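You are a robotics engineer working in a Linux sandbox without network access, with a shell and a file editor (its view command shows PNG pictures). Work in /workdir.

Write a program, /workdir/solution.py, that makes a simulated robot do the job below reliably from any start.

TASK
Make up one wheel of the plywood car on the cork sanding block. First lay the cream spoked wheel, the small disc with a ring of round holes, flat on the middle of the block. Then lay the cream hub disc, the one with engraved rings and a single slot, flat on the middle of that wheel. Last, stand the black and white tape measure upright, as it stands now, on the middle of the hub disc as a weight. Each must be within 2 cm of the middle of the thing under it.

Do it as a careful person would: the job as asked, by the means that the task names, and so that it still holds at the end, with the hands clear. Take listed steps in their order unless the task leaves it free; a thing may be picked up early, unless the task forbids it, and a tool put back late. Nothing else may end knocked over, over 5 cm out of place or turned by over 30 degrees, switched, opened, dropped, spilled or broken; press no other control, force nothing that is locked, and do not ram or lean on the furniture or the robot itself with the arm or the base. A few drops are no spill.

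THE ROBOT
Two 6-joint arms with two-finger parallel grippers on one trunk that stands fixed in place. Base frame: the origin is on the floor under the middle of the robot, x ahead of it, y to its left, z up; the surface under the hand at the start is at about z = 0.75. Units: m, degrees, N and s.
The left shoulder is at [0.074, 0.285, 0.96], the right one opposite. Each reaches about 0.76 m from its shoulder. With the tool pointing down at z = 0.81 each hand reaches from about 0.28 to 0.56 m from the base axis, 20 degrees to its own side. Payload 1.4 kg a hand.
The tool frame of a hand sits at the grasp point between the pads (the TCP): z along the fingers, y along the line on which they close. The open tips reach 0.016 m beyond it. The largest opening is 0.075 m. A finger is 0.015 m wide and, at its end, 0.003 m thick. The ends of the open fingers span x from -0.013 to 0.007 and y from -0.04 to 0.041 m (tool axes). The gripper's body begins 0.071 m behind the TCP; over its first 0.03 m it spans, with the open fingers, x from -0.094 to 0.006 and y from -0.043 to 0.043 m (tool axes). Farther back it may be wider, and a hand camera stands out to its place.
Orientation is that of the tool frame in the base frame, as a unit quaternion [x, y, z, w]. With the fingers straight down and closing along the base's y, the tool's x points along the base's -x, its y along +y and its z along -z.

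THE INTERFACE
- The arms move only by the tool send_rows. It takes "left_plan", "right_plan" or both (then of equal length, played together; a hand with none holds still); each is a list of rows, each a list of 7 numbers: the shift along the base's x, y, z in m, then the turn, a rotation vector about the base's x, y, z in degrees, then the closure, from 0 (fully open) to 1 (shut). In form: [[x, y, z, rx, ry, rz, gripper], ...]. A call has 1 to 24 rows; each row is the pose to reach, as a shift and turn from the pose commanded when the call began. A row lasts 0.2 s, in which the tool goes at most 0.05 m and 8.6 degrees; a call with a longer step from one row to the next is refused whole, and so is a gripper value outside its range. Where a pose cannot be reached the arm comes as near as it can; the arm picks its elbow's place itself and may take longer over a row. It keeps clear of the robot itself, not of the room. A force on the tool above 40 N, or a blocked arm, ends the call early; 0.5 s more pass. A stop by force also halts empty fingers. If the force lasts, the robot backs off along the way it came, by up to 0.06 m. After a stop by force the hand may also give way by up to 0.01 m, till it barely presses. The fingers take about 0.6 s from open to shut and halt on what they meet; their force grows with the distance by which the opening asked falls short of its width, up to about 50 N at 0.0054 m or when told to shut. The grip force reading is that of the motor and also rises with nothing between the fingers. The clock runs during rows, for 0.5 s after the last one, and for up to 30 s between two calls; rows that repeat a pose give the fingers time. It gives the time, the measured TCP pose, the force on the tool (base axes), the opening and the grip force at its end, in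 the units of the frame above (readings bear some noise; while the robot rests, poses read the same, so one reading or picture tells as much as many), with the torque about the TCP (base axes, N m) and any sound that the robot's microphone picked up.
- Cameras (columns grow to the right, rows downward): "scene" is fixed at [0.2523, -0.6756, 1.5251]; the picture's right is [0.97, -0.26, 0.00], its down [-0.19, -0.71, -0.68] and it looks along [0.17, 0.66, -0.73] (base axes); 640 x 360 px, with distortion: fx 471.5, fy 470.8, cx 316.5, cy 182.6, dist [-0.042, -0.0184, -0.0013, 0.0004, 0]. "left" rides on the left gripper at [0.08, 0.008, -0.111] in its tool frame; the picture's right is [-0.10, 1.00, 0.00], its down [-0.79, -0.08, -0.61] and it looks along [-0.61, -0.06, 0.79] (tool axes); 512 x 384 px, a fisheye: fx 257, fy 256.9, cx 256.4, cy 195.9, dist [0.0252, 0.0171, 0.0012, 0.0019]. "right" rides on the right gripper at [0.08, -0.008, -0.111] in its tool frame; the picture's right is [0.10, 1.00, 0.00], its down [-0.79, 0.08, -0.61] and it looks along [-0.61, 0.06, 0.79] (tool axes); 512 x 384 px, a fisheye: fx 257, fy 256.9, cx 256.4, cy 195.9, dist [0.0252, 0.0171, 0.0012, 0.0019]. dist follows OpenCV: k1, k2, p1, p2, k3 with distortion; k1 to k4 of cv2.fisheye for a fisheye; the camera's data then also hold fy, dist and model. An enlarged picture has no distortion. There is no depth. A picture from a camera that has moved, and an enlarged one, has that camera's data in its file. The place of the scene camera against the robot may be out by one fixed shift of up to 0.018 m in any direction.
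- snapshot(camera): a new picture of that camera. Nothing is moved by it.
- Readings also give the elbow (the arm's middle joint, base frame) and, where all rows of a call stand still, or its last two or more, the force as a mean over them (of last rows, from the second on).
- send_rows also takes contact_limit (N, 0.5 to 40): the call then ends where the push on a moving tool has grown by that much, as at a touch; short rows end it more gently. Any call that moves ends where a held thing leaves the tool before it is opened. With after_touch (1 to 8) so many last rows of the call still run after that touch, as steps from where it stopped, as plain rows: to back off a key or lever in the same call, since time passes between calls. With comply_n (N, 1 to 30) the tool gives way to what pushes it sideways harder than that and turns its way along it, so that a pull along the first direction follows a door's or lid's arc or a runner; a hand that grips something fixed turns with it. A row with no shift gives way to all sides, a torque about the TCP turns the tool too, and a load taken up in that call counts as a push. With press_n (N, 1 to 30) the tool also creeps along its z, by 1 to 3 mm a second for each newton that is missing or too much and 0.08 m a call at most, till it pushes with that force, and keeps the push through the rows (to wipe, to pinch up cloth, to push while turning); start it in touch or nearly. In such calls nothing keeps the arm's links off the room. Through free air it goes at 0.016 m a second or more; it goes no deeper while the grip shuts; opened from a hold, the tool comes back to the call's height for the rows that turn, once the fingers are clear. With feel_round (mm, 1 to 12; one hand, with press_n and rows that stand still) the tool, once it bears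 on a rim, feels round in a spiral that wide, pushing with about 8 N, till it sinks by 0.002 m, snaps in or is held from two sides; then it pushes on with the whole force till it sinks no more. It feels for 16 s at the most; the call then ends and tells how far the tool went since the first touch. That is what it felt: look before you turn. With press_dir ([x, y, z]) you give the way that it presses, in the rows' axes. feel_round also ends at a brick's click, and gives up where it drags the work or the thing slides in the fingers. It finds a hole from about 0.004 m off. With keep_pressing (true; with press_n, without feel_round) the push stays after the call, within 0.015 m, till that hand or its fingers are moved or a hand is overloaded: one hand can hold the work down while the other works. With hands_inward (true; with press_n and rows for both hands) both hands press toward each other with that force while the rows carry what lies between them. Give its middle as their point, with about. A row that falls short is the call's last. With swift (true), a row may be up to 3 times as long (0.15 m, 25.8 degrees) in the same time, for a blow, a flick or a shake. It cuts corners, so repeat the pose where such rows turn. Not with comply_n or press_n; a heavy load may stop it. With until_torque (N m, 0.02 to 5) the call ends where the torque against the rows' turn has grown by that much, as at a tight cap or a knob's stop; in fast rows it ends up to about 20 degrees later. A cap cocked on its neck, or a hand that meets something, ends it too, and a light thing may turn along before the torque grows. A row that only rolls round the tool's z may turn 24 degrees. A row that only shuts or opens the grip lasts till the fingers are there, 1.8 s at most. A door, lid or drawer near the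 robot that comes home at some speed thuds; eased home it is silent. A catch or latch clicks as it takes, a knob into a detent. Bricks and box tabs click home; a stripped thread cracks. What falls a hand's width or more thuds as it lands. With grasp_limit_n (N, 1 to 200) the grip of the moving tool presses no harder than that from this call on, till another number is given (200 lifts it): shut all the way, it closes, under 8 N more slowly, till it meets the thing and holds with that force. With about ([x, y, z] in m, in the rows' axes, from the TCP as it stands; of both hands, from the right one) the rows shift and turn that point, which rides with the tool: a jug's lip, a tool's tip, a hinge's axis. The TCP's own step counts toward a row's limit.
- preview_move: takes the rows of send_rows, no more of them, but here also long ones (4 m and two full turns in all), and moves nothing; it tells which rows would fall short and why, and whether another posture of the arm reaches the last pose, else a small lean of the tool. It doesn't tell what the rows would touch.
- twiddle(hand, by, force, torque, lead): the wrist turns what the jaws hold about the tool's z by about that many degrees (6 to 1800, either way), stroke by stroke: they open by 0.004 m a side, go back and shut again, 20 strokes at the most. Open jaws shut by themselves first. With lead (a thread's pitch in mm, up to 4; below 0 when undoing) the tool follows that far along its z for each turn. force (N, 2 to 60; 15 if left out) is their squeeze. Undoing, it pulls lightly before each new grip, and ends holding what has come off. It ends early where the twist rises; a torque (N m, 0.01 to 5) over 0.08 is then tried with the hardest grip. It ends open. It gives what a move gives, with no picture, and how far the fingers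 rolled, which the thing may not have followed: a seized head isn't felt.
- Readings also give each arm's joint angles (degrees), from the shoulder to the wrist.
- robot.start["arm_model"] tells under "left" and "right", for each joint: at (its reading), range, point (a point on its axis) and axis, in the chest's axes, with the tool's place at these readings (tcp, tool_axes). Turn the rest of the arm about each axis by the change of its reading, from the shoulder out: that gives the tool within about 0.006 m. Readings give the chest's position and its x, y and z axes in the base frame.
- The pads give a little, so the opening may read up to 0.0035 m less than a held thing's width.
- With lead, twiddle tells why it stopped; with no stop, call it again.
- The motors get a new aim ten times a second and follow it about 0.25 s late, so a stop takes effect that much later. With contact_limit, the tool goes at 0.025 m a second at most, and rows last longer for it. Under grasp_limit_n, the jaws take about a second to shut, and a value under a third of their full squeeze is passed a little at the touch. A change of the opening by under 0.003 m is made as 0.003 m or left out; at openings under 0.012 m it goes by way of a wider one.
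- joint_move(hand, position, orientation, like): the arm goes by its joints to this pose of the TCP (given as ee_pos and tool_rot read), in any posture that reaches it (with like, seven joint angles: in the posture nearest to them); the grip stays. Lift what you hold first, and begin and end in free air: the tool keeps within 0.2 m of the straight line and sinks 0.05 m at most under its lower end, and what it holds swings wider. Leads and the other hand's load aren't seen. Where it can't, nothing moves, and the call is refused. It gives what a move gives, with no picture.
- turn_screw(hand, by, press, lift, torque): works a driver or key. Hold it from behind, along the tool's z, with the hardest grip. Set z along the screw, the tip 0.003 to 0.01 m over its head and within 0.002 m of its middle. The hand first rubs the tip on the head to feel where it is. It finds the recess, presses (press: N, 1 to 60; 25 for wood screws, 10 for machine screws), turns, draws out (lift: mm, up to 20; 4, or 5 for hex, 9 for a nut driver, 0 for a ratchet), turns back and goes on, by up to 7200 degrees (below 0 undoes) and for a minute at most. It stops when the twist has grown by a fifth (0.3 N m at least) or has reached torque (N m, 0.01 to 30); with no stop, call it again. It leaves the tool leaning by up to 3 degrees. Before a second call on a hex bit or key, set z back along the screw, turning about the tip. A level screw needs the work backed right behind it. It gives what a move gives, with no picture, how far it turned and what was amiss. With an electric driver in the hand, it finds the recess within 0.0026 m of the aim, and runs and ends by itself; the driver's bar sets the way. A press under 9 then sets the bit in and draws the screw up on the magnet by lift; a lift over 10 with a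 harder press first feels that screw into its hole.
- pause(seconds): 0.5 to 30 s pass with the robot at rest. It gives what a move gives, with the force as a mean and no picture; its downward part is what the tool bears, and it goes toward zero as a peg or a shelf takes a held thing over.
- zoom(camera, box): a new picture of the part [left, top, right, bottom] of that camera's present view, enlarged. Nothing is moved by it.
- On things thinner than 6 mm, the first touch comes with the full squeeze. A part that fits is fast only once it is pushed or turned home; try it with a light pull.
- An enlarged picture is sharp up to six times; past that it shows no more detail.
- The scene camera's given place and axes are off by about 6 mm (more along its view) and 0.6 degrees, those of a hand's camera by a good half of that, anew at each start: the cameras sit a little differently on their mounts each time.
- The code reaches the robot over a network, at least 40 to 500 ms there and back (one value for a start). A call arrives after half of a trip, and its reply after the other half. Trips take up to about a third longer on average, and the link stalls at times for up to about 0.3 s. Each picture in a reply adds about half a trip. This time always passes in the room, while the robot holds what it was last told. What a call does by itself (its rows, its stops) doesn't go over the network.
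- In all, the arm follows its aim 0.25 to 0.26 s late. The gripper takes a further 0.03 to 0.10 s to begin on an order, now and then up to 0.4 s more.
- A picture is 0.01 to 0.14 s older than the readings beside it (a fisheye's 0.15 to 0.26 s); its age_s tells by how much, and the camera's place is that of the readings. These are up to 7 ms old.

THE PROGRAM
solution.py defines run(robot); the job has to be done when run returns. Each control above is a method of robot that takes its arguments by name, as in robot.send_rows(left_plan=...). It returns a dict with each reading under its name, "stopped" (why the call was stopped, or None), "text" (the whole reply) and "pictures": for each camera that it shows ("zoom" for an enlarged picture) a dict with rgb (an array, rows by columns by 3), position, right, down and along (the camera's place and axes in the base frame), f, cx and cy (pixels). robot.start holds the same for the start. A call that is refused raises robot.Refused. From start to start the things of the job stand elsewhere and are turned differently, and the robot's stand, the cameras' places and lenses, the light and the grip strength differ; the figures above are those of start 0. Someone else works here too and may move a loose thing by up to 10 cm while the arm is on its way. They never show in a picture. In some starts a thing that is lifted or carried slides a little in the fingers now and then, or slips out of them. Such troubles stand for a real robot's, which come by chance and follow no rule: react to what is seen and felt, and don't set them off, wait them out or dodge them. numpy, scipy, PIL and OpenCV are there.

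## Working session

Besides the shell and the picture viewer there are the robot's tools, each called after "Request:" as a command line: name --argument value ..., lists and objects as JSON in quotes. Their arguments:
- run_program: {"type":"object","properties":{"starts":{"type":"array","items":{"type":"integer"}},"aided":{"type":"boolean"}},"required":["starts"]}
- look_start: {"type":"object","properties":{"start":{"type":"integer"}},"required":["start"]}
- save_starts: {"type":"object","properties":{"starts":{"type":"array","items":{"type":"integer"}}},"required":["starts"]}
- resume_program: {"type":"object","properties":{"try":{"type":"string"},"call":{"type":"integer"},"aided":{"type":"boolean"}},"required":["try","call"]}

Start 0 reads:
time_s: 0.0
left_ee_pos: [0.2702, 0.0311, 0.9777]
left_tool_rot: [0.002, 1.0, 0.004, 0.002]
left_ft_force: [-0.4, 1.3, -0.6]
left_ft_torque: [0.0, 0.01, -0.05]
left_gripper_width: 0.075
left_grip_force: 0.1
left_joint angles: [46.8, 21.9, 0.0, 78.8, 79.4, 90.4, 46.6]
left_elbow: [0.1409, 0.213, 1.2048]
right_ee_pos: [0.2121, -0.5116, 0.9739]
right_tool_rot: [0.002, 1.0, -0.003, 0.001]
right_ft_force: [0.4, -0.4, 0.6]
right_ft_torque: [0.01, -0.03, -0.01]
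right_gripper_width: 0.075
right_grip_force: 0.1
right_joint angles: [-47.0, 3.4, 0.0, 102.5, 73.8, 90.2, -46.8]
right_elbow: [0.084, -0.3261, 1.224]
chest position: [0.0001, 0.0001, 0.96]
chest axes: [[1.0, -0.0002, 0.0], [0.0002, 1.0, 0.0], [0.0, 0.0, 1.0]]
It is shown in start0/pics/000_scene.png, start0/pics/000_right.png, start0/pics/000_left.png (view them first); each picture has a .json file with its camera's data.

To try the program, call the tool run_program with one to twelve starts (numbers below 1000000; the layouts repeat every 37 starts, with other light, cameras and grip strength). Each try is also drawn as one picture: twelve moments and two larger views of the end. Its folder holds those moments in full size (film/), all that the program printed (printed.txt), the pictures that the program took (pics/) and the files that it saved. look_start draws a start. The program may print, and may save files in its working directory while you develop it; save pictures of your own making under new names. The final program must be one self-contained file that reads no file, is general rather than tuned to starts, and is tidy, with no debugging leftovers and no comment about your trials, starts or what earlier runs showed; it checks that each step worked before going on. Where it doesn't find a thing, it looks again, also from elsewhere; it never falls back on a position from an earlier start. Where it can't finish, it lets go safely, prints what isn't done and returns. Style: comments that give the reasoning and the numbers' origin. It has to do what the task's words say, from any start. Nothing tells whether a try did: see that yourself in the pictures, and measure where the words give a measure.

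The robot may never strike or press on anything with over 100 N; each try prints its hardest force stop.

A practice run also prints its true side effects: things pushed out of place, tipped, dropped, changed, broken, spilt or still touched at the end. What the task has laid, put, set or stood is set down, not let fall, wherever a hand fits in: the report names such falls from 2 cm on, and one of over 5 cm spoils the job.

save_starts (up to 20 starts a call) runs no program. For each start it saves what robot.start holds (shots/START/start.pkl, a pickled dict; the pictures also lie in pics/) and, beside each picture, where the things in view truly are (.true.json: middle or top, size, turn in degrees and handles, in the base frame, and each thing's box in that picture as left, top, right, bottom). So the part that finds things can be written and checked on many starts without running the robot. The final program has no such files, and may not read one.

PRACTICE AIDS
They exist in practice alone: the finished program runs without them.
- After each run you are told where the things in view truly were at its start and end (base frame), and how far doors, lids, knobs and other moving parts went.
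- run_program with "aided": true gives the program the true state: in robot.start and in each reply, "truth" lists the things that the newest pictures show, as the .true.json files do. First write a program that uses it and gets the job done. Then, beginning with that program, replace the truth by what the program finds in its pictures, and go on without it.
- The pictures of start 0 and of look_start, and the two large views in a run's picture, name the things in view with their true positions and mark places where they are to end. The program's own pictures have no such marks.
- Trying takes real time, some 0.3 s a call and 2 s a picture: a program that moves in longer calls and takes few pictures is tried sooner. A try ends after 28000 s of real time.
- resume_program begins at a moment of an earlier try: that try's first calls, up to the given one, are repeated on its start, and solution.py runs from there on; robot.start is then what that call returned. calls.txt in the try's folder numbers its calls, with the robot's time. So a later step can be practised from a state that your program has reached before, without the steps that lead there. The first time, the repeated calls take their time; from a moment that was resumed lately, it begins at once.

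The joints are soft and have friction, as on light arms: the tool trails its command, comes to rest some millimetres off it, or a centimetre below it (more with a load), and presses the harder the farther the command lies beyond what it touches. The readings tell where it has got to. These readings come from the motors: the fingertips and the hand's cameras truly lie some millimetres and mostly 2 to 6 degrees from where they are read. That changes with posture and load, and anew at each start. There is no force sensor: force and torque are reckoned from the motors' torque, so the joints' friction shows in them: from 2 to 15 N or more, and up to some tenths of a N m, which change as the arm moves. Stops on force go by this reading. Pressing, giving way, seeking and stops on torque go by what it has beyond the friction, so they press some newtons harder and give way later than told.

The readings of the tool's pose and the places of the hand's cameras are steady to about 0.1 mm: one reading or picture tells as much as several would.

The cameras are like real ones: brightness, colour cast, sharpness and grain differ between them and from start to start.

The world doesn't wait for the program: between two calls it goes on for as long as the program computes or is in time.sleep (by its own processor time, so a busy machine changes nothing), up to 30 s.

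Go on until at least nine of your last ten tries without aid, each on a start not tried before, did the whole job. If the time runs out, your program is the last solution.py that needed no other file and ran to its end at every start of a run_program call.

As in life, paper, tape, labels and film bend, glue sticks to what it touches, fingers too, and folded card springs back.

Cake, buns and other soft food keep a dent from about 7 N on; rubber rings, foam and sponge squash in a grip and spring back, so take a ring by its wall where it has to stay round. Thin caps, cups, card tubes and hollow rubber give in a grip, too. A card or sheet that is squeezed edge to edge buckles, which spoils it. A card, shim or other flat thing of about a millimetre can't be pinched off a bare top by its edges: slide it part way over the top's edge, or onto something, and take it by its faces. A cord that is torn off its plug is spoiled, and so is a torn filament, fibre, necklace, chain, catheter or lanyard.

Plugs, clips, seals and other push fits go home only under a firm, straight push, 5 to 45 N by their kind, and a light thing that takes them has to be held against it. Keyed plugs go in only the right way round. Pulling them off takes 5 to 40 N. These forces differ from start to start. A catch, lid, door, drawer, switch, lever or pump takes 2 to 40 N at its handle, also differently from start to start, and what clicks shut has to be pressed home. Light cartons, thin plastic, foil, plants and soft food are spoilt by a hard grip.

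```bash
cd /workdir; ls -laR . | head -50; nproc; free -g; python3 -c "import cv2, numpy, scipy; print(cv2.__version__, numpy.__version__, scipy.__version__)"; pip list 2>/dev/null | head -80
```

```text
.:
total 16
drwxr-xr-x  4 agent agent 4096 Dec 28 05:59 .
drwxr-xr-x 22 root  root  4096 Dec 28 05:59 ..
drwxr-xr-x  2 agent agent 4096 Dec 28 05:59 pics
drwxr-xr-x  3 agent agent 4096 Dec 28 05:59 start0

./pics:
total 8
drwxr-xr-x 2 agent agent 4096 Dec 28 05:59 .
drwxr-xr-x 4 agent agent 4096 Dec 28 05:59 ..

./start0:
total 12
drwxr-xr-x 3 agent agent 4096 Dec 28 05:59 .
drwxr-xr-x 4 agent agent 4096 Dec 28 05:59 ..
drwxr-xr-x 2 agent agent 4096 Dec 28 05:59 pics

./start0/pics:
total 952
drwxr-xr-x 2 agent agent   4096 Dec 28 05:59 .
drwxr-xr-x 3 agent agent   4096 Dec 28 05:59 ..
-rw-r--r-- 1 agent agent    273 Jan  1  1970 000_left.json
-rw-r--r-- 1 agent agent 266480 Jan  1  1970 000_left.png
-rw-r--r-- 1 agent agent    273 Jan  1  1970 000_right.json
-rw-r--r-- 1 agent agent 304616 Jan  1  1970 000_right.png
-rw-r--r-- 1 agent agent    276 Jan  1  1970 000_scene.json
-rw-r--r-- 1 agent agent 376128 Jan  1  1970 000_scene.png
2
               total        used        free      shared  buff/cache   available
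Mem:               3           0           3           0           0           3
Swap:              0           0           0
4.12.0 2.3.5 1.16.1
```

View /workdir/start0/pics/000_scene.png

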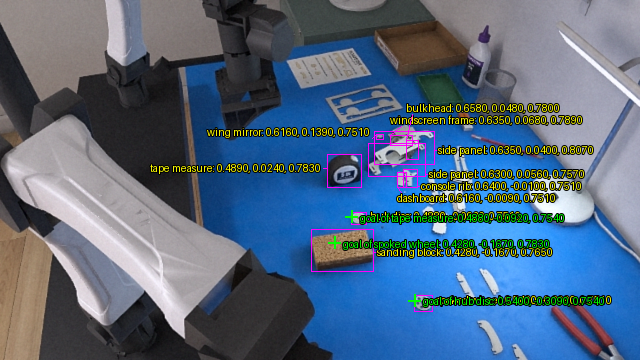

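View /workdir/start0/pics/000_right.png

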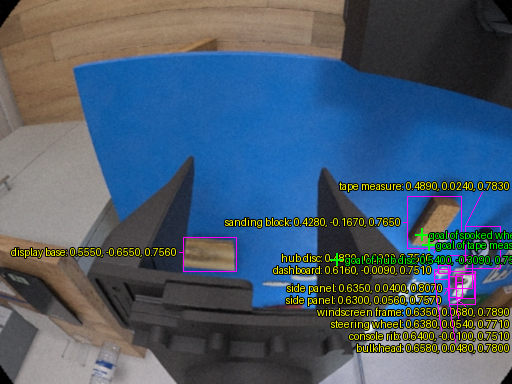

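View /workdir/start0/pics/000_left.png

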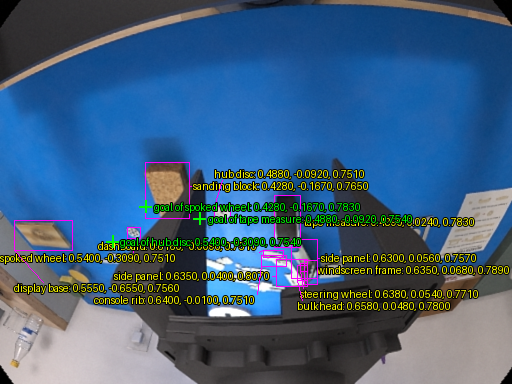

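Request:
save_starts --starts '[0,1,2,3,4,5,6,7,8,9,10,11,12,13,14,15,16,17,18,19]'

```text
shots/0: start.pkl, pics/000_scene.true.json, pics/000_right.true.json, pics/000_left.true.json
shots/1: start.pkl, pics/000_scene.true.json, pics/000_right.true.json, pics/000_left.true.json
shots/2: start.pkl, pics/000_scene.true.json, pics/000_right.true.json, pics/000_left.true.json
shots/3: start.pkl, pics/000_scene.true.json, pics/000_right.true.json, pics/000_left.true.json
shots/4: start.pkl, pics/000_scene.true.json, pics/000_right.true.json, pics/000_left.true.json
shots/5: start.pkl, pics/000_scene.true.json, pics/000_right.true.json, pics/000_left.true.json
shots/6: start.pkl, pics/000_scene.true.json, pics/000_right.true.json, pics/000_left.true.json
shots/7: start.pkl, pics/000_scene.true.json, pics/000_right.true.json, pics/000_left.true.json
shots/8: start.pkl, pics/000_scene.true.json, pics/000_right.true.json, pics/000_left.true.json
shots/9: start.pkl, pics/000_scene.true.json, pics/000_right.true.json, pics/000_left.true.json
shots/10: start.pkl, pics/000_scene.true.json, pics/000_right.true.json, pics/000_left.true.json
shots/11: start.pkl, pics/000_scene.true.json, pics/000_right.true.json, pics/000_left.true.json
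shots/12: start.pkl, pics/000_scene.true.json, pics/000_right.true.json, pics/000_left.true.json
shots/13: start.pkl, pics/000_scene.true.json, pics/000_right.true.json, pics/000_left.true.json
shots/14: start.pkl, pics/000_scene.true.json, pics/000_right.true.json, pics/000_left.true.json
shots/15: start.pkl, pics/000_scene.true.json, pics/000_right.true.json, pics/000_left.true.json
shots/16: start.pkl, pics/000_scene.true.json, pics/000_right.true.json, pics/000_left.true.json
shots/17: start.pkl, pics/000_scene.true.json, pics/000_right.true.json, pics/000_left.true.json
shots/18: start.pkl, pics/000_scene.true.json, pics/000_right.true.json, pics/000_left.true.json
shots/19: start.pkl, pics/000_scene.true.json, pics/000_right.true.json, pics/000_left.true.json
```

```bash
cd /workdir; cat start0/pics/*.json; ls -R shots | head -30
```

```text
{"position": [0.1892, 0.0385, 1.0879], "right": [0.1015, 0.9948, 0.0053], "down": [0.7856, -0.0835, 0.613], "along": [0.6102, -0.0581, -0.7901], "f": 257.0, "cx": 256.4, "cy": 195.9, "fy": 256.9, "dist": [0.0252, 0.0171, 0.0012, 0.0019], "model": "fisheye", "age_s": 0.233}{"position": [0.1308, -0.5182, 1.0837], "right": [-0.0936, 0.9956, -0.006], "down": [0.788, 0.0779, 0.6107], "along": [0.6085, 0.0524, -0.7919], "f": 257.0, "cx": 256.4, "cy": 195.9, "fy": 256.9, "dist": [0.0252, 0.0171, 0.0012, 0.0019], "model": "fisheye", "age_s": 0.254}{"position": [0.2523, -0.6756, 1.5251], "right": [0.9667, -0.2558, 0.0], "down": [-0.1879, -0.71, -0.6787], "along": [0.1736, 0.6561, -0.7344], "f": 471.5, "cx": 316.5, "cy": 182.6, "fy": 470.8, "dist": [-0.042, -0.0184, -0.0013, 0.0004, 0], "model": "radial", "age_s": 0.048}shots:
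0
1
10
11
12
13
14
15
16
17
18
19
2
3
4
5
6
7
8
9

shots/0:
pics
start.pkl

shots/0/pics:
000_left.json
000_left.png
000_left.true.json
```

```bash
cd /workdir; cat shots/0/pics/000_scene.true.json; echo; python3 -c "
import pickle
s=pickle.load(open('shots/0/start.pkl','rb'))
for k,v in s.items():
    if k=='pictures':
        for c,p in v.items(): print(c,{a:(b if a!='rgb' else b.shape) for a,b in p.items()})
    else: print(k,repr(v))
"
```

```text
{"time_s": 0.0, "things": [{"name": "spoked wheel", "centre": [0.54, -0.309, 0.751], "size": [0.031, 0.031, 0.003], "yaw": 173.0, "tilt": 0, "foot_top_z": [0.75, 0.753], "box": [414, 295, 432, 311]}, {"name": "sanding block", "centre": [0.428, -0.167, 0.765], "size": [0.11, 0.062, 0.03], "yaw": -4.0, "tilt": 0, "foot_top_z": [0.75, 0.78], "box": [311, 229, 373, 271]}, {"name": "hub disc", "centre": [0.488, -0.092, 0.751], "size": [0.03, 0.03, 0.003], "yaw": 38.0, "tilt": 0, "foot_top_z": [0.75, 0.753], "box": [351, 212, 366, 224]}, {"name": "tape measure", "centre": [0.489, 0.024, 0.783], "size": [0.072, 0.032, 0.067], "yaw": 0.0, "tilt": 1, "foot_top_z": [0.75, 0.817], "box": [327, 154, 361, 187]}, {"name": "side panel", "centre": [0.635, 0.04, 0.807], "size": [0.155, 0.037, 0.003], "yaw": 18.0, "tilt": 19, "foot_top_z": [0.8, 0.815], "box": [374, 131, 434, 164]}, {"name": "dashboard", "centre": [0.616, -0.009, 0.751], "size": [0.043, 0.019, 0.003], "yaw": -109.0, "tilt": 0, "foot_top_z": [0.75, 0.753], "box": [397, 172, 406, 187]}, {"name": "windscreen frame", "centre": [0.635, 0.068, 0.789], "size": [0.072, 0.039, 0.003], "yaw": 108.0, "tilt": 77, "foot_top_z": [0.75, 0.828], "box": [390, 135, 412, 145]}, {"name": "side panel", "centre": [0.63, 0.056, 0.757], "size": [0.155, 0.037, 0.003], "yaw": 18.0, "tilt": 19, "foot_top_z":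 [0.75, 0.765], "box": [368, 143, 425, 176]}, {"name": "steering wheel", "centre": [0.638, 0.054, 0.771], "size": [0.016, 0.016, 0.003], "yaw": 108.0, "tilt": 90, "foot_top_z": [0.761, 0.782]}, {"name": "display base", "centre": [0.555, -0.655, 0.756], "size": [0.19, 0.09, 0.012], "yaw": -90.0, "tilt": 0, "foot_top_z": [0.75, 0.762]}, {"name": "console rib", "centre": [0.64, -0.01, 0.751], "size": [0.052, 0.029, 0.003], "yaw": -99.0, "tilt": 0, "foot_top_z": [0.75, 0.753], "box": [403, 169, 417, 187]}, {"name": "wing mirror", "centre": [0.616, 0.139, 0.751], "size": [0.015, 0.013, 0.003], "yaw": 40.0, "tilt": 0, "foot_top_z": [0.75, 0.753], "box": [376, 134, 383, 139]}, {"name": "bulkhead", "centre": [0.658, 0.048, 0.78], "size": [0.056, 0.022, 0.003], "yaw": 108.0, "tilt": 90, "foot_top_z": [0.749, 0.81], "box": [406, 140, 418, 159]}]}
stopped None
text 'time_s: 0.0\nleft_ee_pos: [0.2702, 0.0311, 0.9777]\nleft_tool_rot: [0.002, 1.0, 0.004, 0.002]\nleft_ft_force: [-0.4, 1.3, -0.6]\nleft_ft_torque: [0.0, 0.01, -0.05]\nleft_gripper_width: 0.075\nleft_grip_force: 0.1\nleft_joint angles: [46.8, 21.9, 0.0, 78.8, 79.4, 90.4, 46.6]\nleft_elbow: [0.1409, 0.213, 1.2048]\nright_ee_pos: [0.2121, -0.5116, 0.9739]\nright_tool_rot: [0.002, 1.0, -0.003, 0.001]\nright_ft_force: [0.4, -0.4, 0.6]\nright_ft_torque: [0.01, -0.03, -0.01]\nright_gripper_width: 0.075\nright_grip_force: 0.1\nright_joint angles: [-47.0, 3.4, 0.0, 102.5, 73.8, 90.2, -46.8]\nright_elbow: [0.084, -0.3261, 1.224]\nchest position: [0.0001, 0.0001, 0.96]\nchest axes: [[1.0, -0.0002, 0.0], [0.0002, 1.0, 0.0], [0.0, 0.0, 1.0]]'
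time_s 0.0
left_ee_pos [0.2702, 0.0311, 0.9777]
left_tool_rot [0.002, 1.0, 0.004, 0.002]
left_ft_force [-0.4, 1.3, -0.6]
left_ft_torque [0.0, 0.01, -0.05]
left_gripper_width 0.075
left_grip_force 0.1
left_joint angles [46.8, 21.9, 0.0, 78.8, 79.4, 90.4, 46.6]
left_elbow [0.1409, 0.213, 1.2048]
right_ee_pos [0.2121, -0.5116, 0.9739]
right_tool_rot [0.002, 1.0, -0.003, 0.001]
right_ft_force [0.4, -0.4, 0.6]
right_ft_torque [0.01, -0.03, -0.01]
right_gripper_width 0.075
right_grip_force 0.1
right_joint angles [-47.0, 3.4, 0.0, 102.5, 73.8, 90.2, -46.8]
right_elbow [0.084, -0.3261, 1.224]
chest position [0.0001, 0.0001, 0.96]
chest axes [[1.0, -0.0002, 0.0], [0.0002, 1.0, 0.0], [0.0, 0.0, 1.0]]
scene {'position': array([ 0.2523, -0.6756,  1.5251]), 'right': array([ 0.9667, -0.2558,  0.    ]), 'down': array([-0.1879, -0.71  , -0.6787]), 'along': array([ 0.1736,  0.6561, -0.7344]), 'f': 471.5, 'cx': 316.5, 'cy': 182.6, 'fy': 470.8, 'dist': array([-0.042 , -0.0184, -0.0013,  0.0004,  0.    ]), 'model': 'radial', 'age_s': 0.048, 'rgb': (360, 640, 3)}
right {'position': array([ 0.1308, -0.5182,  1.0837]), 'right': array([-0.0936,  0.9956, -0.006 ]), 'down': array([0.788 , 0.0779, 0.6107]), 'along': array([ 0.6085,  0.0524, -0.7919]), 'f': 257.0, 'cx': 256.4, 'cy': 195.9, 'fy': 256.9, 'dist': array([0.0252, 0.0171, 0.0012, 0.0019]), 'model': 'fisheye', 'age_s': 0.254, 'rgb': (384, 512, 3)}
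left {'position': array([0.1892, 0.0385, 1.0879]), 'right': array([0.1015, 0.9948, 0.0053]), 'down': array([ 0.7856, -0.0835,  0.613 ]), 'along': array([ 0.6102, -0.0581, -0.7901]), 'f': 257.0, 'cx': 256.4, 'cy': 195.9, 'fy': 256.9, 'dist': array([0.0252, 0.0171, 0.0012, 0.0019]), 'model': 'fisheye', 'age_s': 0.233, 'rgb': (384, 512, 3)}
arm_model {'left': {'at': [46.79, 21.94, 0.0, 78.79, 79.38, 90.39, 46.58], 'range': [[-148.0, 173.0], [-88.0, 118.0], [0.0, 0.0], [2.0, 175.0], [-88.0, 88.0], [2.0, 178.0], [-118.0, 118.0]], 'point': [[0.06, 0.3, -0.0409], [0.0737, 0.2854, 0.0], [0.0737, 0.2854, 0.0], [0.1412, 0.2135, 0.2449], [0.3137, 0.0299, 0.2582], [0.3406, 0.0012, 0.1841], [0.3137, 0.0302, 0.1489]], 'axis': [[0.0, 0.0, -1.0], [0.7289, 0.6846, 0.0], [0.0, 0.0, 0.0], [0.7289, 0.6846, 0.0], [0.7289, 0.6846, 0.0], [0.6846, -0.7289, -0.0021], [-0.0035, -0.0062, 1.0]], 'slides': [False, False, False, False, False, False, False], 'tcp': [0.2702, 0.0312, 0.0177], 'tool_axes': [[-1.0, 0.0038, -0.0035], [0.0037, 1.0, 0.0062], [0.0035, 0.0062, -1.0]]}, 'right': {'at': [-47.03, 3.38, 0.0, 102.51, 73.85, 90.17, -46.85], 'range': [[-148.0, 173.0], [-88.0, 118.0], [0.0, 0.0], [2.0, 175.0], [-88.0, 88.0], [2.0, 178.0], [-118.0, 118.0]], 'point': [[0.06, -0.3, -0.0409], [0.0736, -0.3146, 0.0], [0.0736, -0.3146, 0.0], [0.0843, -0.326, 0.2635], [0.2561, -0.5105, 0.2541], [0.2832, -0.5396, 0.1803], [0.2563, -0.5109, 0.1448]], 'axis': [[0.0, 0.0, 1.0], [0.7318, 0.6816, 0.0], [0.0, 0.0, 0.0], [0.7318, 0.6816, 0.0], [0.7318, 0.6816, 0.0], [-0.6816, 0.7317, -0.0045], [0.001, -0.0053, -1.0]], 'slides': [False, False, False, False, False, False, False], 'tcp': [0.2124, -0.5115, 0.0138], 'tool_axes': [[-1.0, 0.0033, -0.001], [0.0033, 1.0, -0.0053], [0.001, -0.0053, -1.0]]}}
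```

```bash
cd /workdir; mkdir -p tmp; python3 -c "
import cv2,numpy as np
im=cv2.imread('shots/0/pics/000_scene.png'); cv2.imwrite('tmp/a.png',cv2.resize(im,None,fx=2.5,fy=2.5,interpolation=cv2.INTER_CUBIC))
ims=[cv2.imread(f'shots/{i}/pics/000_scene.png') for i in range(1,10)]
cv2.imwrite('tmp/b.png',np.vstack([np.hstack(ims[i*3:i*3+3]) for i in range(3)]))
"
```

```text
(no output)
```

View /workdir/tmp/a.png

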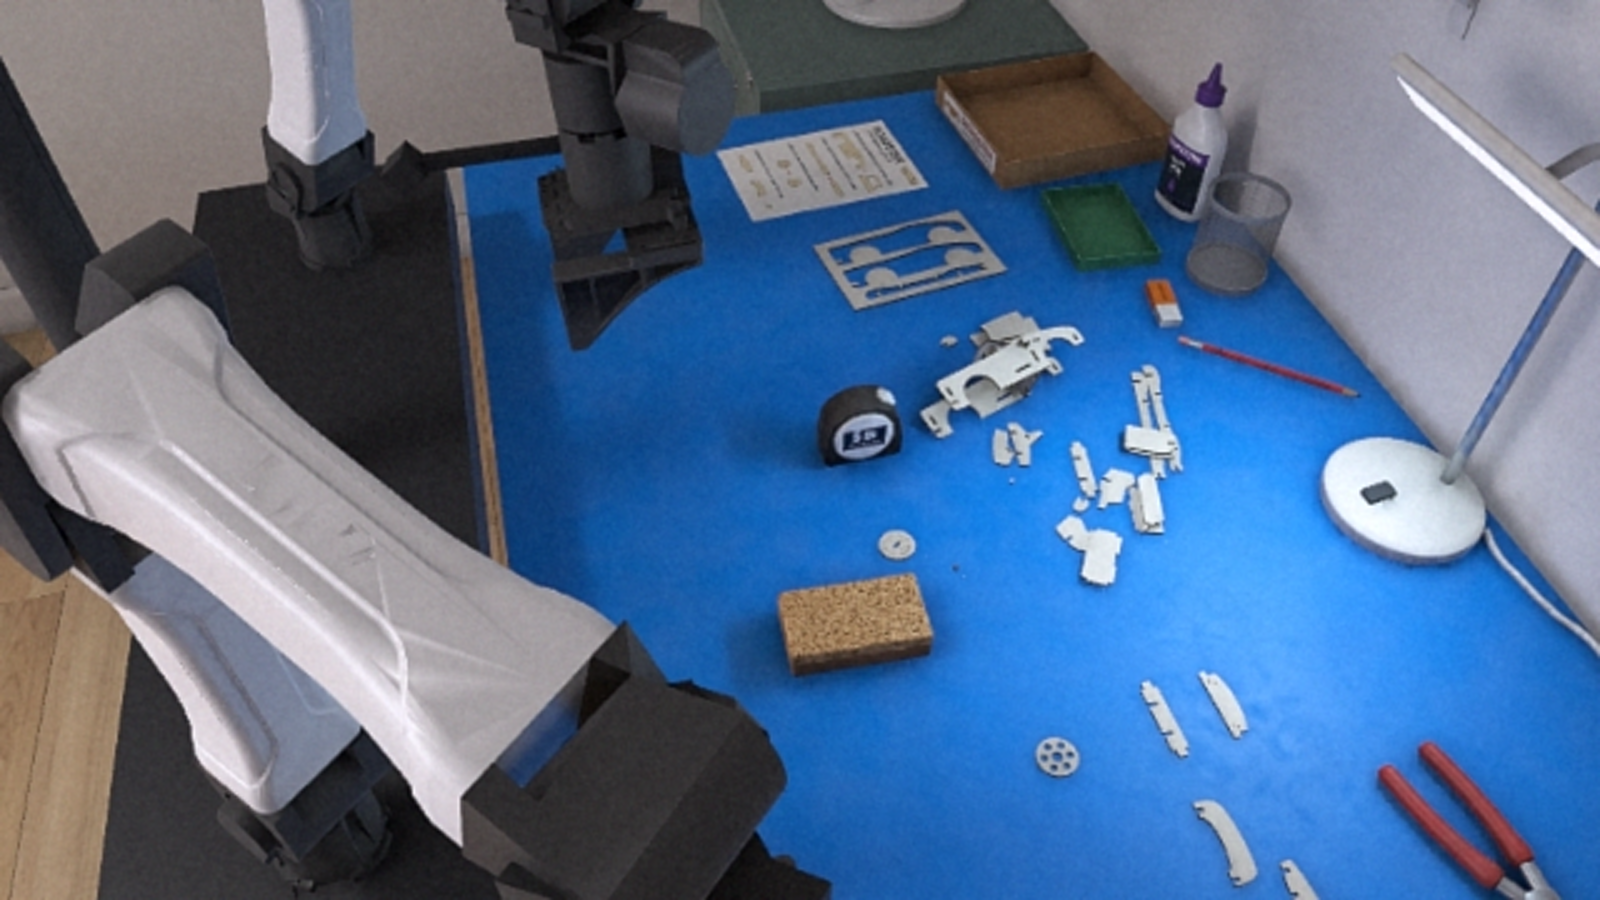

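View /workdir/tmp/b.png

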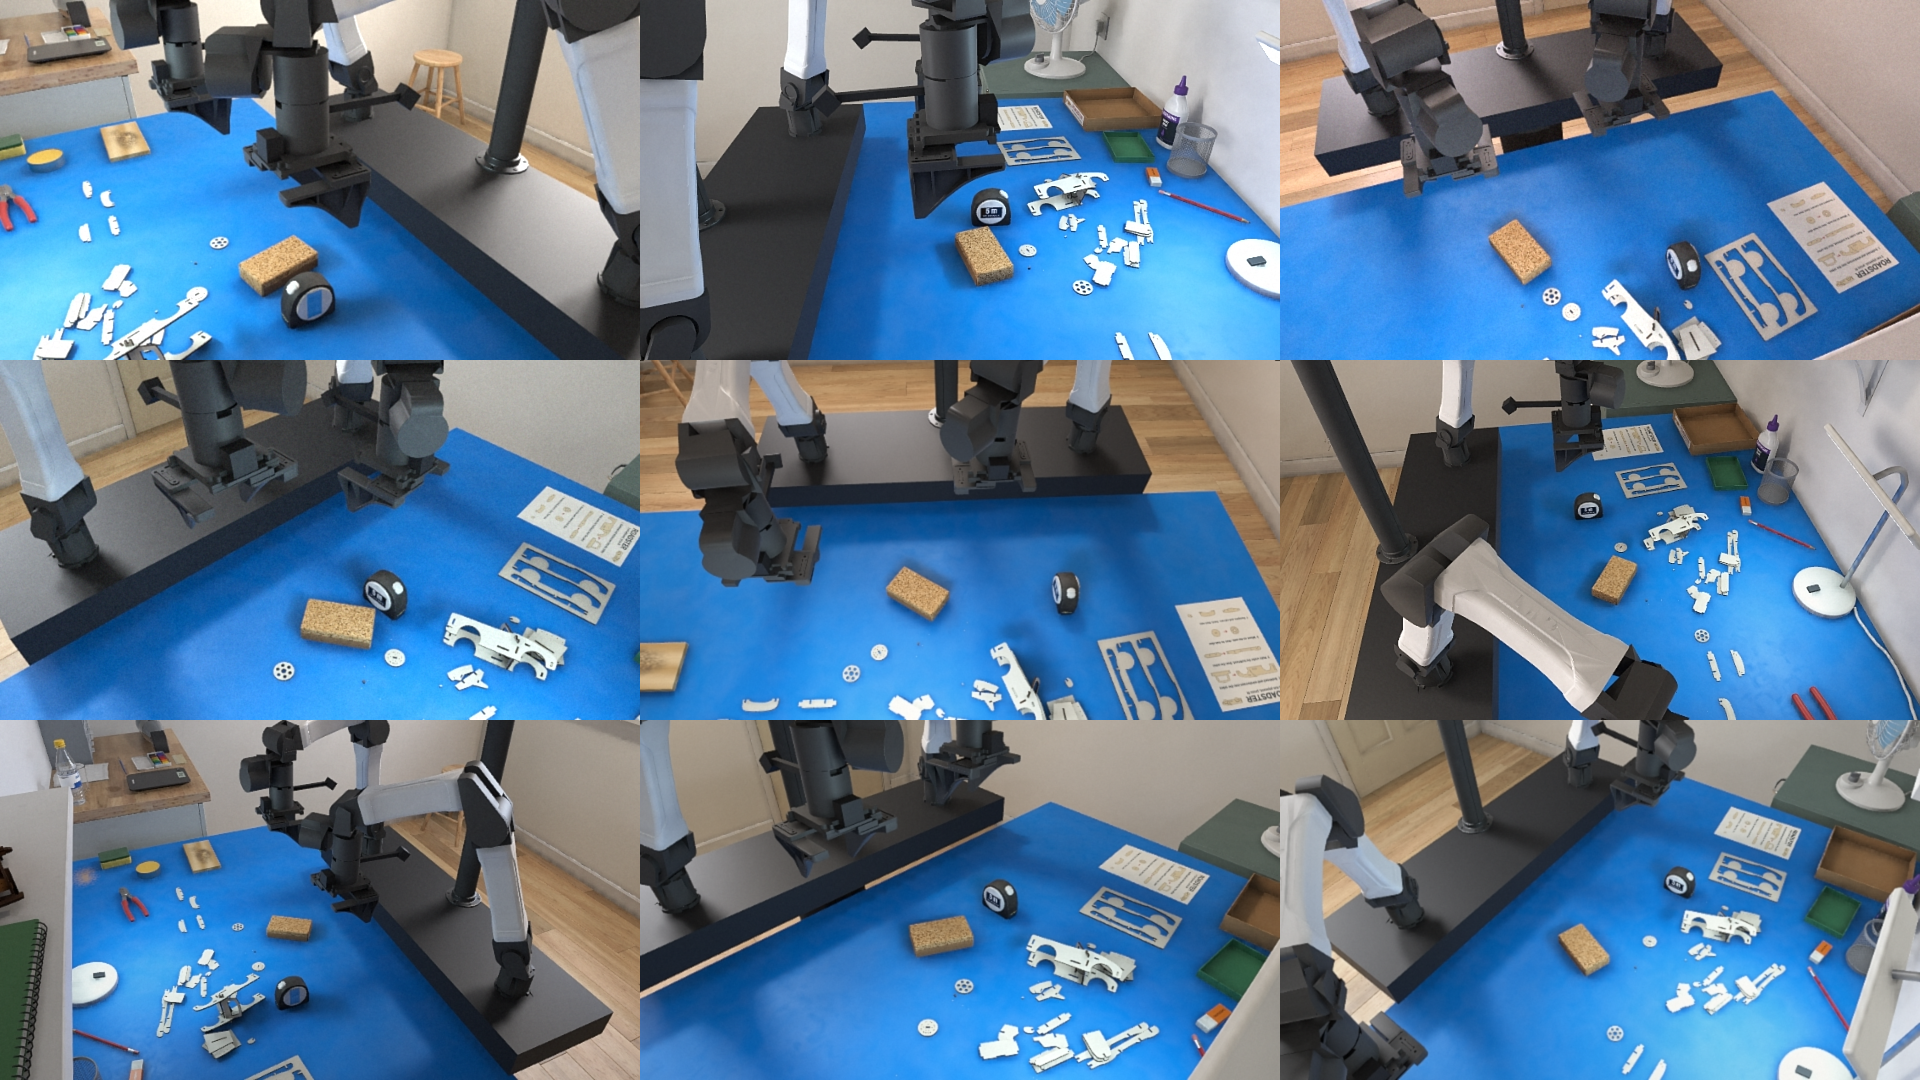

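Request:
save_starts --starts '[20,21,22,23,24,25,26,27,28,29,30,31,32,33,34,35,36,37,38,39]'

```text
shots/20: start.pkl, pics/000_scene.true.json, pics/000_right.true.json, pics/000_left.true.json
shots/21: start.pkl, pics/000_scene.true.json, pics/000_right.true.json, pics/000_left.true.json
shots/22: start.pkl, pics/000_scene.true.json, pics/000_right.true.json, pics/000_left.true.json
shots/23: start.pkl, pics/000_scene.true.json, pics/000_right.true.json, pics/000_left.true.json
shots/24: start.pkl, pics/000_scene.true.json, pics/000_right.true.json, pics/000_left.true.json
shots/25: start.pkl, pics/000_scene.true.json, pics/000_right.true.json, pics/000_left.true.json
shots/26: start.pkl, pics/000_scene.true.json, pics/000_right.true.json, pics/000_left.true.json
shots/27: start.pkl, pics/000_scene.true.json, pics/000_right.true.json, pics/000_left.true.json
shots/28: start.pkl, pics/000_scene.true.json, pics/000_right.true.json, pics/000_left.true.json
shots/29: start.pkl, pics/000_scene.true.json, pics/000_right.true.json, pics/000_left.true.json
shots/30: start.pkl, pics/000_scene.true.json, pics/000_right.true.json, pics/000_left.true.json
shots/31: start.pkl, pics/000_scene.true.json, pics/000_right.true.json, pics/000_left.true.json
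shots/32: start.pkl, pics/000_scene.true.json, pics/000_right.true.json, pics/000_left.true.json
shots/33: start.pkl, pics/000_scene.true.json, pics/000_right.true.json, pics/000_left.true.json
shots/34: start.pkl, pics/000_scene.true.json, pics/000_right.true.json, pics/000_left.true.json
shots/35: start.pkl, pics/000_scene.true.json, pics/000_right.true.json, pics/000_left.true.json
shots/36: start.pkl, pics/000_scene.true.json, pics/000_right.true.json, pics/000_left.true.json
shots/37: start.pkl, pics/000_scene.true.json, pics/000_right.true.json, pics/000_left.true.json
shots/38: start.pkl, pics/000_scene.true.json, pics/000_right.true.json, pics/000_left.true.json
shots/39: start.pkl, pics/000_scene.true.json, pics/000_right.true.json, pics/000_left.true.json
```

```bash
cd /workdir; cat > tmp/tab.py <<'E'
import json,pickle,numpy as np,os
for i in sorted(map(int,os.listdir('shots'))):
    T={}
    for c in ['scene','left','right']:
        for t in json.load(open(f'shots/{i}/pics/000_{c}.true.json'))['things']:
            T.setdefault(t['name'],t)
    s=pickle.load(open(f'shots/{i}/start.pkl','rb'))
    o=f'{i:2d} '
    for n in ['spoked wheel','hub disc','sanding block','tape measure']:
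        t=T.get(n)
        o+= (f"{n[:3]} {t['centre'][0]:.3f} {t['centre'][1]:6.3f} {t['yaw']:4.0f} | " if t else n[:3]+' none | ')
    o+=f"z {T['sanding block']['foot_top_z']} L{np.round(s['left_ee_pos'],2)} R{np.round(s['right_ee_pos'],2)} cam{np.round(s['pictures']['scene']['position'],2)} f{s['pictures']['scene']['f']:.0f} ch{s['chest position']}"
    print(o)
    if i<6: print('    ',[T[n]['size'] for n in ['spoked wheel','hub disc','sanding block','tape measure']])
E
python3 tmp/tab.py
```

```text
 0 spo 0.540 -0.309  173 | hub 0.488 -0.092   38 | san 0.428 -0.167   -4 | tap 0.489  0.024    0 | z [0.75, 0.78] L[0.27 0.03 0.98] R[ 0.21 -0.51  0.97] cam[ 0.25 -0.68  1.53] f472 ch[0.0001, 0.0001, 0.96]
     [[0.031, 0.031, 0.003], [0.03, 0.03, 0.003], [0.11, 0.062, 0.03], [0.072, 0.032, 0.067]]
 1 spo 0.427 -0.158 -141 | hub 0.496 -0.055 -172 | san 0.366 -0.044 -167 | tap 0.368  0.058    0 | z [0.75, 0.78] L[0.33 0.06 0.94] R[ 0.37 -0.26  0.94] cam[0.57 0.48 1.25] f472 ch[-0.0002, -0.0001, 0.9601]
     [[0.031, 0.031, 0.003], [0.03, 0.03, 0.003], [0.11, 0.062, 0.03], [0.072, 0.032, 0.067]]
 2 spo 0.554 -0.076  -92 | hub 0.483  0.017  109 | san 0.403 -0.003  106 | tap 0.428  0.107    0 | z [0.75, 0.78] L[0.31 0.13 0.97] R[ 0.31 -0.13  0.98] cam[ 0.32 -0.6   1.29] f472 ch[0.0001, -0.0, 0.96]
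     [[0.031, 0.031, 0.003], [0.03, 0.03, 0.003], [0.11, 0.062, 0.03], [0.072, 0.032, 0.067]]
 3 spo 0.527 -0.075  174 | hub 0.564 -0.051   23 | san 0.430 -0.107   22 | tap 0.554  0.155    0 | z [0.75, 0.78] L[0.32 0.1  0.94] R[ 0.35 -0.17  0.94] cam[ 0.83 -0.1   1.43] f428 ch[0.0, -0.0001, 0.96]
     [[0.031, 0.031, 0.003], [0.03, 0.03, 0.003], [0.11, 0.062, 0.03], [0.072, 0.032, 0.067]]
 4 spo 0.386 -0.152  -30 | hub 0.481 -0.012   34 | san 0.383 -0.037   37 | tap 0.398  0.055    0 | z [0.75, 0.78] L[0.32 0.07 0.94] R[ 0.28 -0.17  1.01] cam[ 0.71 -0.37  1.36] f472 ch[0.0001, -0.0002, 0.96]
     [[0.031, 0.031, 0.003], [0.03, 0.03, 0.003], [0.11, 0.062, 0.03], [0.072, 0.032, 0.067]]
 5 spo 0.529 -0.196   83 | hub 0.491 -0.148   35 | san 0.377 -0.076 -126 | tap 0.396  0.211    0 | z [0.75, 0.78] L[0.27 0.06 0.97] R[ 0.39 -0.27  0.94] cam[ 0.81 -0.03  1.51] f433 ch[-0.0, 0.0002, 0.9599]
     [[0.031, 0.031, 0.003], [0.03, 0.03, 0.003], [0.11, 0.062, 0.03], [0.072, 0.032, 0.067]]
 6 spo 0.575 -0.230  -36 | hub 0.447  0.036 -132 | san 0.416 -0.069 -124 | tap 0.382  0.160    0 | z [0.75, 0.78] L[0.31 0.11 0.98] R[ 0.31 -0.54  0.94] cam[ 0.3  -0.71  1.59] f472 ch[-0.0, -0.0, 0.9601]
 7 spo 0.491 -0.239   75 | hub 0.486 -0.069 -117 | san 0.369 -0.165  -33 | tap 0.450  0.069    0 | z [0.75, 0.78] L[0.27 0.03 0.94] R[ 0.31 -0.24  0.99] cam[0.68 0.75 1.54] f472 ch[0.0, -0.0001, 0.96]
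 8 spo 0.474 -0.002   38 | hub 0.496 -0.100   47 | san 0.362  0.044 -117 | tap 0.372  0.196    0 | z [0.75, 0.78] L[0.29 0.16 1.  ] R[ 0.31 -0.12  0.99] cam[ 0.82 -0.33  1.3 ] f425 ch[0.0001, 0.0002, 0.96]
 9 spo 0.525 -0.227  -23 | hub 0.468  0.001   13 | san 0.364 -0.107  -21 | tap 0.446  0.180    0 | z [0.75, 0.78] L[0.31 0.13 1.  ] R[ 0.31 -0.55  0.94] cam[ 0.72 -0.56  1.54] f441 ch[0.0001, -0.0001, 0.96]
10 spo 0.417 -0.259   99 | hub 0.512 -0.034   85 | san 0.395 -0.029 -135 | tap 0.376  0.135    0 | z [0.75, 0.78] L[0.27 0.06 1.  ] R[ 0.36 -0.23  0.97] cam[0.75 0.05 1.51] f470 ch[-0.0, -0.0, 0.96]
11 spo 0.459 -0.100 -155 | hub 0.465 -0.052   32 | san 0.377 -0.097   72 | tap 0.413  0.237    0 | z [0.75, 0.78] L[0.35 0.18 0.94] R[ 0.26 -0.46  0.98] cam[0.69 0.18 1.57] f466 ch[0.0001, 0.0002, 0.96]
12 spo 0.399 -0.341  -41 | hub 0.515 -0.159  -65 | san 0.367 -0.144  138 | tap 0.400 -0.001    0 | z [0.75, 0.78] L[0.27 0.01 0.94] R[ 0.3  -0.3   0.98] cam[ 0.68 -0.44  1.47] f423 ch[0.0, -0.0, 0.9598]
13 spo 0.392 -0.198   99 | hub 0.500 -0.025   74 | san 0.360 -0.046 -111 | tap 0.361  0.131    0 | z [0.75, 0.78] L[0.31 0.13 1.01] R[ 0.34 -0.2   0.96] cam[0.73 0.33 1.37] f472 ch[-0.0001, 0.0, 0.9602]
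14 spo 0.499 -0.056   -8 | hub 0.473  0.012 -150 | san 0.380 -0.095  155 | tap 0.487  0.282    0 | z [0.75, 0.78] L[0.39 0.25 0.94] R[ 0.37 -0.15  0.94] cam[0.78 0.19 1.46] f411 ch[0.0001, -0.0002, 0.96]
15 spo 0.375 -0.069  121 | hub 0.506 -0.013   -3 | san 0.374  0.064 -147 | tap 0.468  0.230    0 | z [0.75, 0.78] L[0.33 0.22 0.94] R[ 0.32 -0.1   0.94] cam[0.65 0.47 1.39] f472 ch[-0.0, 0.0, 0.9599]
16 spo 0.472 -0.124   98 | hub 0.443  0.123  -88 | san 0.367  0.005 -174 | tap 0.374  0.249    0 | z [0.75, 0.78] L[0.34 0.19 0.97] R[ 0.36 -0.48  0.93] cam[ 0.77 -0.24  1.57] f457 ch[-0.0, -0.0, 0.9601]
17 spo 0.393 -0.039  -94 | hub 0.484  0.050 -158 | san 0.402  0.061  158 | tap 0.365  0.189    0 | z [0.75, 0.78] L[0.35 0.26 0.94] R[ 0.29 -0.43  1.  ] cam[0.66 0.21 1.55] f472 ch[0.0, 0.0001, 0.9599]
18 spo 0.500 -0.234   60 | hub 0.546 -0.169  -51 | san 0.386 -0.084  -51 | tap 0.374  0.018    0 | z [0.75, 0.78] L[0.27 0.02 0.97] R[ 0.29 -0.26  0.94] cam[0.75 0.12 1.47] f472 ch[-0.0, -0.0001, 0.9601]
19 spo 0.536 -0.087  -30 | hub 0.469 -0.037 -175 | san 0.369 -0.056  -63 | tap 0.418  0.086    0 | z [0.75, 0.78] L[0.37 0.14 0.94] R[ 0.36 -0.16  0.94] cam[ 0.78 -0.4   1.32] f444 ch[-0.0, 0.0001, 0.9599]
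20 spo 0.401 -0.189   63 | hub 0.526 -0.189  119 | san 0.401 -0.091 -128 | tap 0.447  0.057    0 | z [0.75, 0.78] L[0.33 0.06 0.94] R[ 0.32 -0.24  0.98] cam[ 0.81 -0.32  1.4 ] f411 ch[0.0001, 0.0001, 0.9599]
21 spo 0.524 -0.027  150 | hub 0.519  0.077  -95 | san 0.424 -0.014   77 | tap 0.377  0.280    0 | z [0.75, 0.78] L[0.32 0.22 0.98] R[ 0.32 -0.09  0.94] cam[0.44 1.01 1.48] f472 ch[0.0, 0.0001, 0.9599]
22 spo 0.516 -0.204  -53 | hub 0.480 -0.021  -89 | san 0.367 -0.132   63 | tap 0.373  0.192    0 | z [0.75, 0.78] L[0.26 0.08 1.  ] R[ 0.25 -0.48  1.  ] cam[ 0.62 -0.7   1.46] f462 ch[0.0002, 0.0002, 0.9601]
23 spo 0.535 -0.077 -102 | hub 0.486 -0.125  -54 | san 0.395 -0.014   52 | tap 0.441  0.212    0 | z [0.75, 0.78] L[0.36 0.16 0.94] R[ 0.26 -0.46  1.  ] cam[ 0.82 -0.59  1.36] f472 ch[0.0, -0.0001, 0.9599]
24 spo 0.426 -0.104  -43 | hub 0.526 -0.078 -167 | san 0.415 -0.018  -93 | tap 0.418  0.250    0 | z [0.75, 0.78] L[0.34 0.2  0.98] R[ 0.31 -0.13  1.  ] cam[0.6  0.42 1.5 ] f454 ch[-0.0001, 0.0001, 0.9601]
25 spo 0.413 -0.216  -20 | hub 0.471 -0.009   82 | san 0.382 -0.098  -97 | tap 0.436  0.047    0 | z [0.75, 0.78] L[0.33 0.06 0.94] R[ 0.29 -0.16  1.  ] cam[ 0.46 -0.77  1.67] f472 ch[-0.0, -0.0001, 0.9601]
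26 spo 0.384 -0.127  135 | hub 0.502 -0.043   80 | san 0.369 -0.007   12 | tap 0.431  0.100    0 | z [0.75, 0.78] L[0.31 0.12 0.97] R[ 0.34 -0.2   0.94] cam[ 0.68 -0.4   1.37] f472 ch[-0.0001, 0.0001, 0.96]
27 spo 0.419 -0.281 -132 | hub 0.518 -0.055  174 | san 0.434 -0.117  -90 | tap 0.369  0.081    0 | z [0.75, 0.78] L[0.32 0.09 0.94] R[ 0.32 -0.28  1.03] cam[ 0.52 -0.7   1.28] f434 ch[0.0, 0.0002, 0.9599]
28 spo 0.501 -0.093  135 | hub 0.402 -0.001   98 | san 0.373  0.095 -167 | tap 0.490  0.254    0 | z [0.75, 0.78] L[0.36 0.24 0.98] R[ 0.36 -0.48  0.94] cam[ 0.69 -0.7   1.4 ] f472 ch[-0.0001, -0.0001, 0.96]
29 spo 0.509 -0.077  -63 | hub 0.531 -0.147  -38 | san 0.409 -0.045 -130 | tap 0.428  0.047    0 | z [0.75, 0.78] L[0.32 0.08 0.94] R[ 0.34 -0.19  0.94] cam[0.43 0.49 1.36] f472 ch[-0.0, 0.0001, 0.96]
30 spo 0.522 -0.254  147 | hub 0.489  0.016  121 | san 0.404 -0.013  -83 | tap 0.379  0.222    0 | z [0.75, 0.78] L[0.35 0.19 0.94] R[ 0.26 -0.47  0.96] cam[ 0.28 -0.79  1.88] f472 ch[-0.0001, 0.0, 0.96]
31 spo 0.370 -0.297 -143 | hub 0.491 -0.197  -66 | san 0.389 -0.028 -135 | tap 0.449  0.185    0 | z [0.75, 0.78] L[0.33 0.06 0.94] R[ 0.31 -0.25  0.94] cam[ 0.8  -0.15  1.49] f436 ch[-0.0, -0.0001, 0.9597]
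32 spo 0.412 -0.184 -165 | hub 0.480  0.019   53 | san 0.394  0.013  -87 | tap 0.502  0.231    0 | z [0.75, 0.78] L[0.37 0.14 0.94] R[ 0.37 -0.14  0.94] cam[ 0.69 -0.5   1.28] f448 ch[-0.0, 0.0, 0.96]
33 spo 0.560 -0.156  177 | hub 0.507 -0.118  -26 | san 0.369 -0.062  -49 | tap 0.444  0.039    0 | z [0.75, 0.78] L[0.32 0.09 0.94] R[ 0.33 -0.21  0.94] cam[ 0.81 -0.17  1.46] f390 ch[0.0001, 0.0, 0.96]
34 spo 0.437 -0.096  -43 | hub 0.529 -0.033 -138 | san 0.388  0.003  158 | tap 0.423  0.182    0 | z [0.75, 0.78] L[0.29 0.17 1.  ] R[ 0.33 -0.51  0.94] cam[ 0.73 -0.69  1.38] f472 ch[-0.0, 0.0, 0.9602]
35 spo 0.500  0.039   -8 | hub 0.504  0.072 -180 | san 0.368 -0.025 -120 | tap 0.366  0.240    0 | z [0.75, 0.78] L[0.34 0.19 0.94] R[ 0.27 -0.05  1.  ] cam[ 0.73 -0.37  1.26] f472 ch[0.0002, 0.0001, 0.96]
36 spo 0.372 -0.261  -81 | hub 0.465 -0.022   39 | san 0.370 -0.074   54 | tap 0.383  0.103    0 | z [0.75, 0.78] L[0.32 0.11 0.97] R[ 0.3  -0.15  1.  ] cam[ 0.73 -0.13  1.48] f456 ch[0.0001, -0.0001, 0.96]
37 spo 0.540 -0.309  173 | hub 0.488 -0.092   38 | san 0.428 -0.167   -4 | tap 0.489  0.024    0 | z [0.75, 0.78] L[0.32 0.07 0.94] R[ 0.38 -0.35  0.94] cam[ 0.74 -0.56  1.39] f403 ch[0.0001, -0.0, 0.96]
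38 spo 0.427 -0.158 -141 | hub 0.496 -0.055 -172 | san 0.366 -0.044 -167 | tap 0.368  0.058    0 | z [0.75, 0.78] L[0.27 0.05 0.99] R[ 0.3  -0.14  0.97] cam[0.3  0.49 1.34] f472 ch[0.0001, -0.0001, 0.96]
39 spo 0.554 -0.076  -92 | hub 0.483  0.017  109 | san 0.403 -0.003  106 | tap 0.428  0.107    0 | z [0.75, 0.78] L[0.29 0.17 1.01] R[ 0.3  -0.15  0.97] cam[0.62 0.56 1.29] f472 ch[0.0, 0.0001, 0.96]
```

```bash
cd /workdir; python3 -c "
import cv2,numpy as np
for k,r in enumerate([range(10,19),range(19,28),range(28,37)]):
  ims=[cv2.imread(f'shots/{i}/pics/000_scene.png') for i in r]
  for i,im in zip(r,ims): cv2.putText(im,str(i),(5,25),0,0.9,(0,255,255),2)
  cv2.imwrite(f'tmp/b{k}.png',np.vstack([np.hstack(ims[i*3:i*3+3]) for i in range(3)]))
ims=[cv2.imread(f'shots/{i}/pics/000_{c}.png') for i in range(1,7) for c in ['left','right']]
cv2.imwrite('tmp/c.png',np.vstack([np.hstack(ims[i*4:i*4+4]) for i in range(3)]))
"
```

```text
(no output)
```

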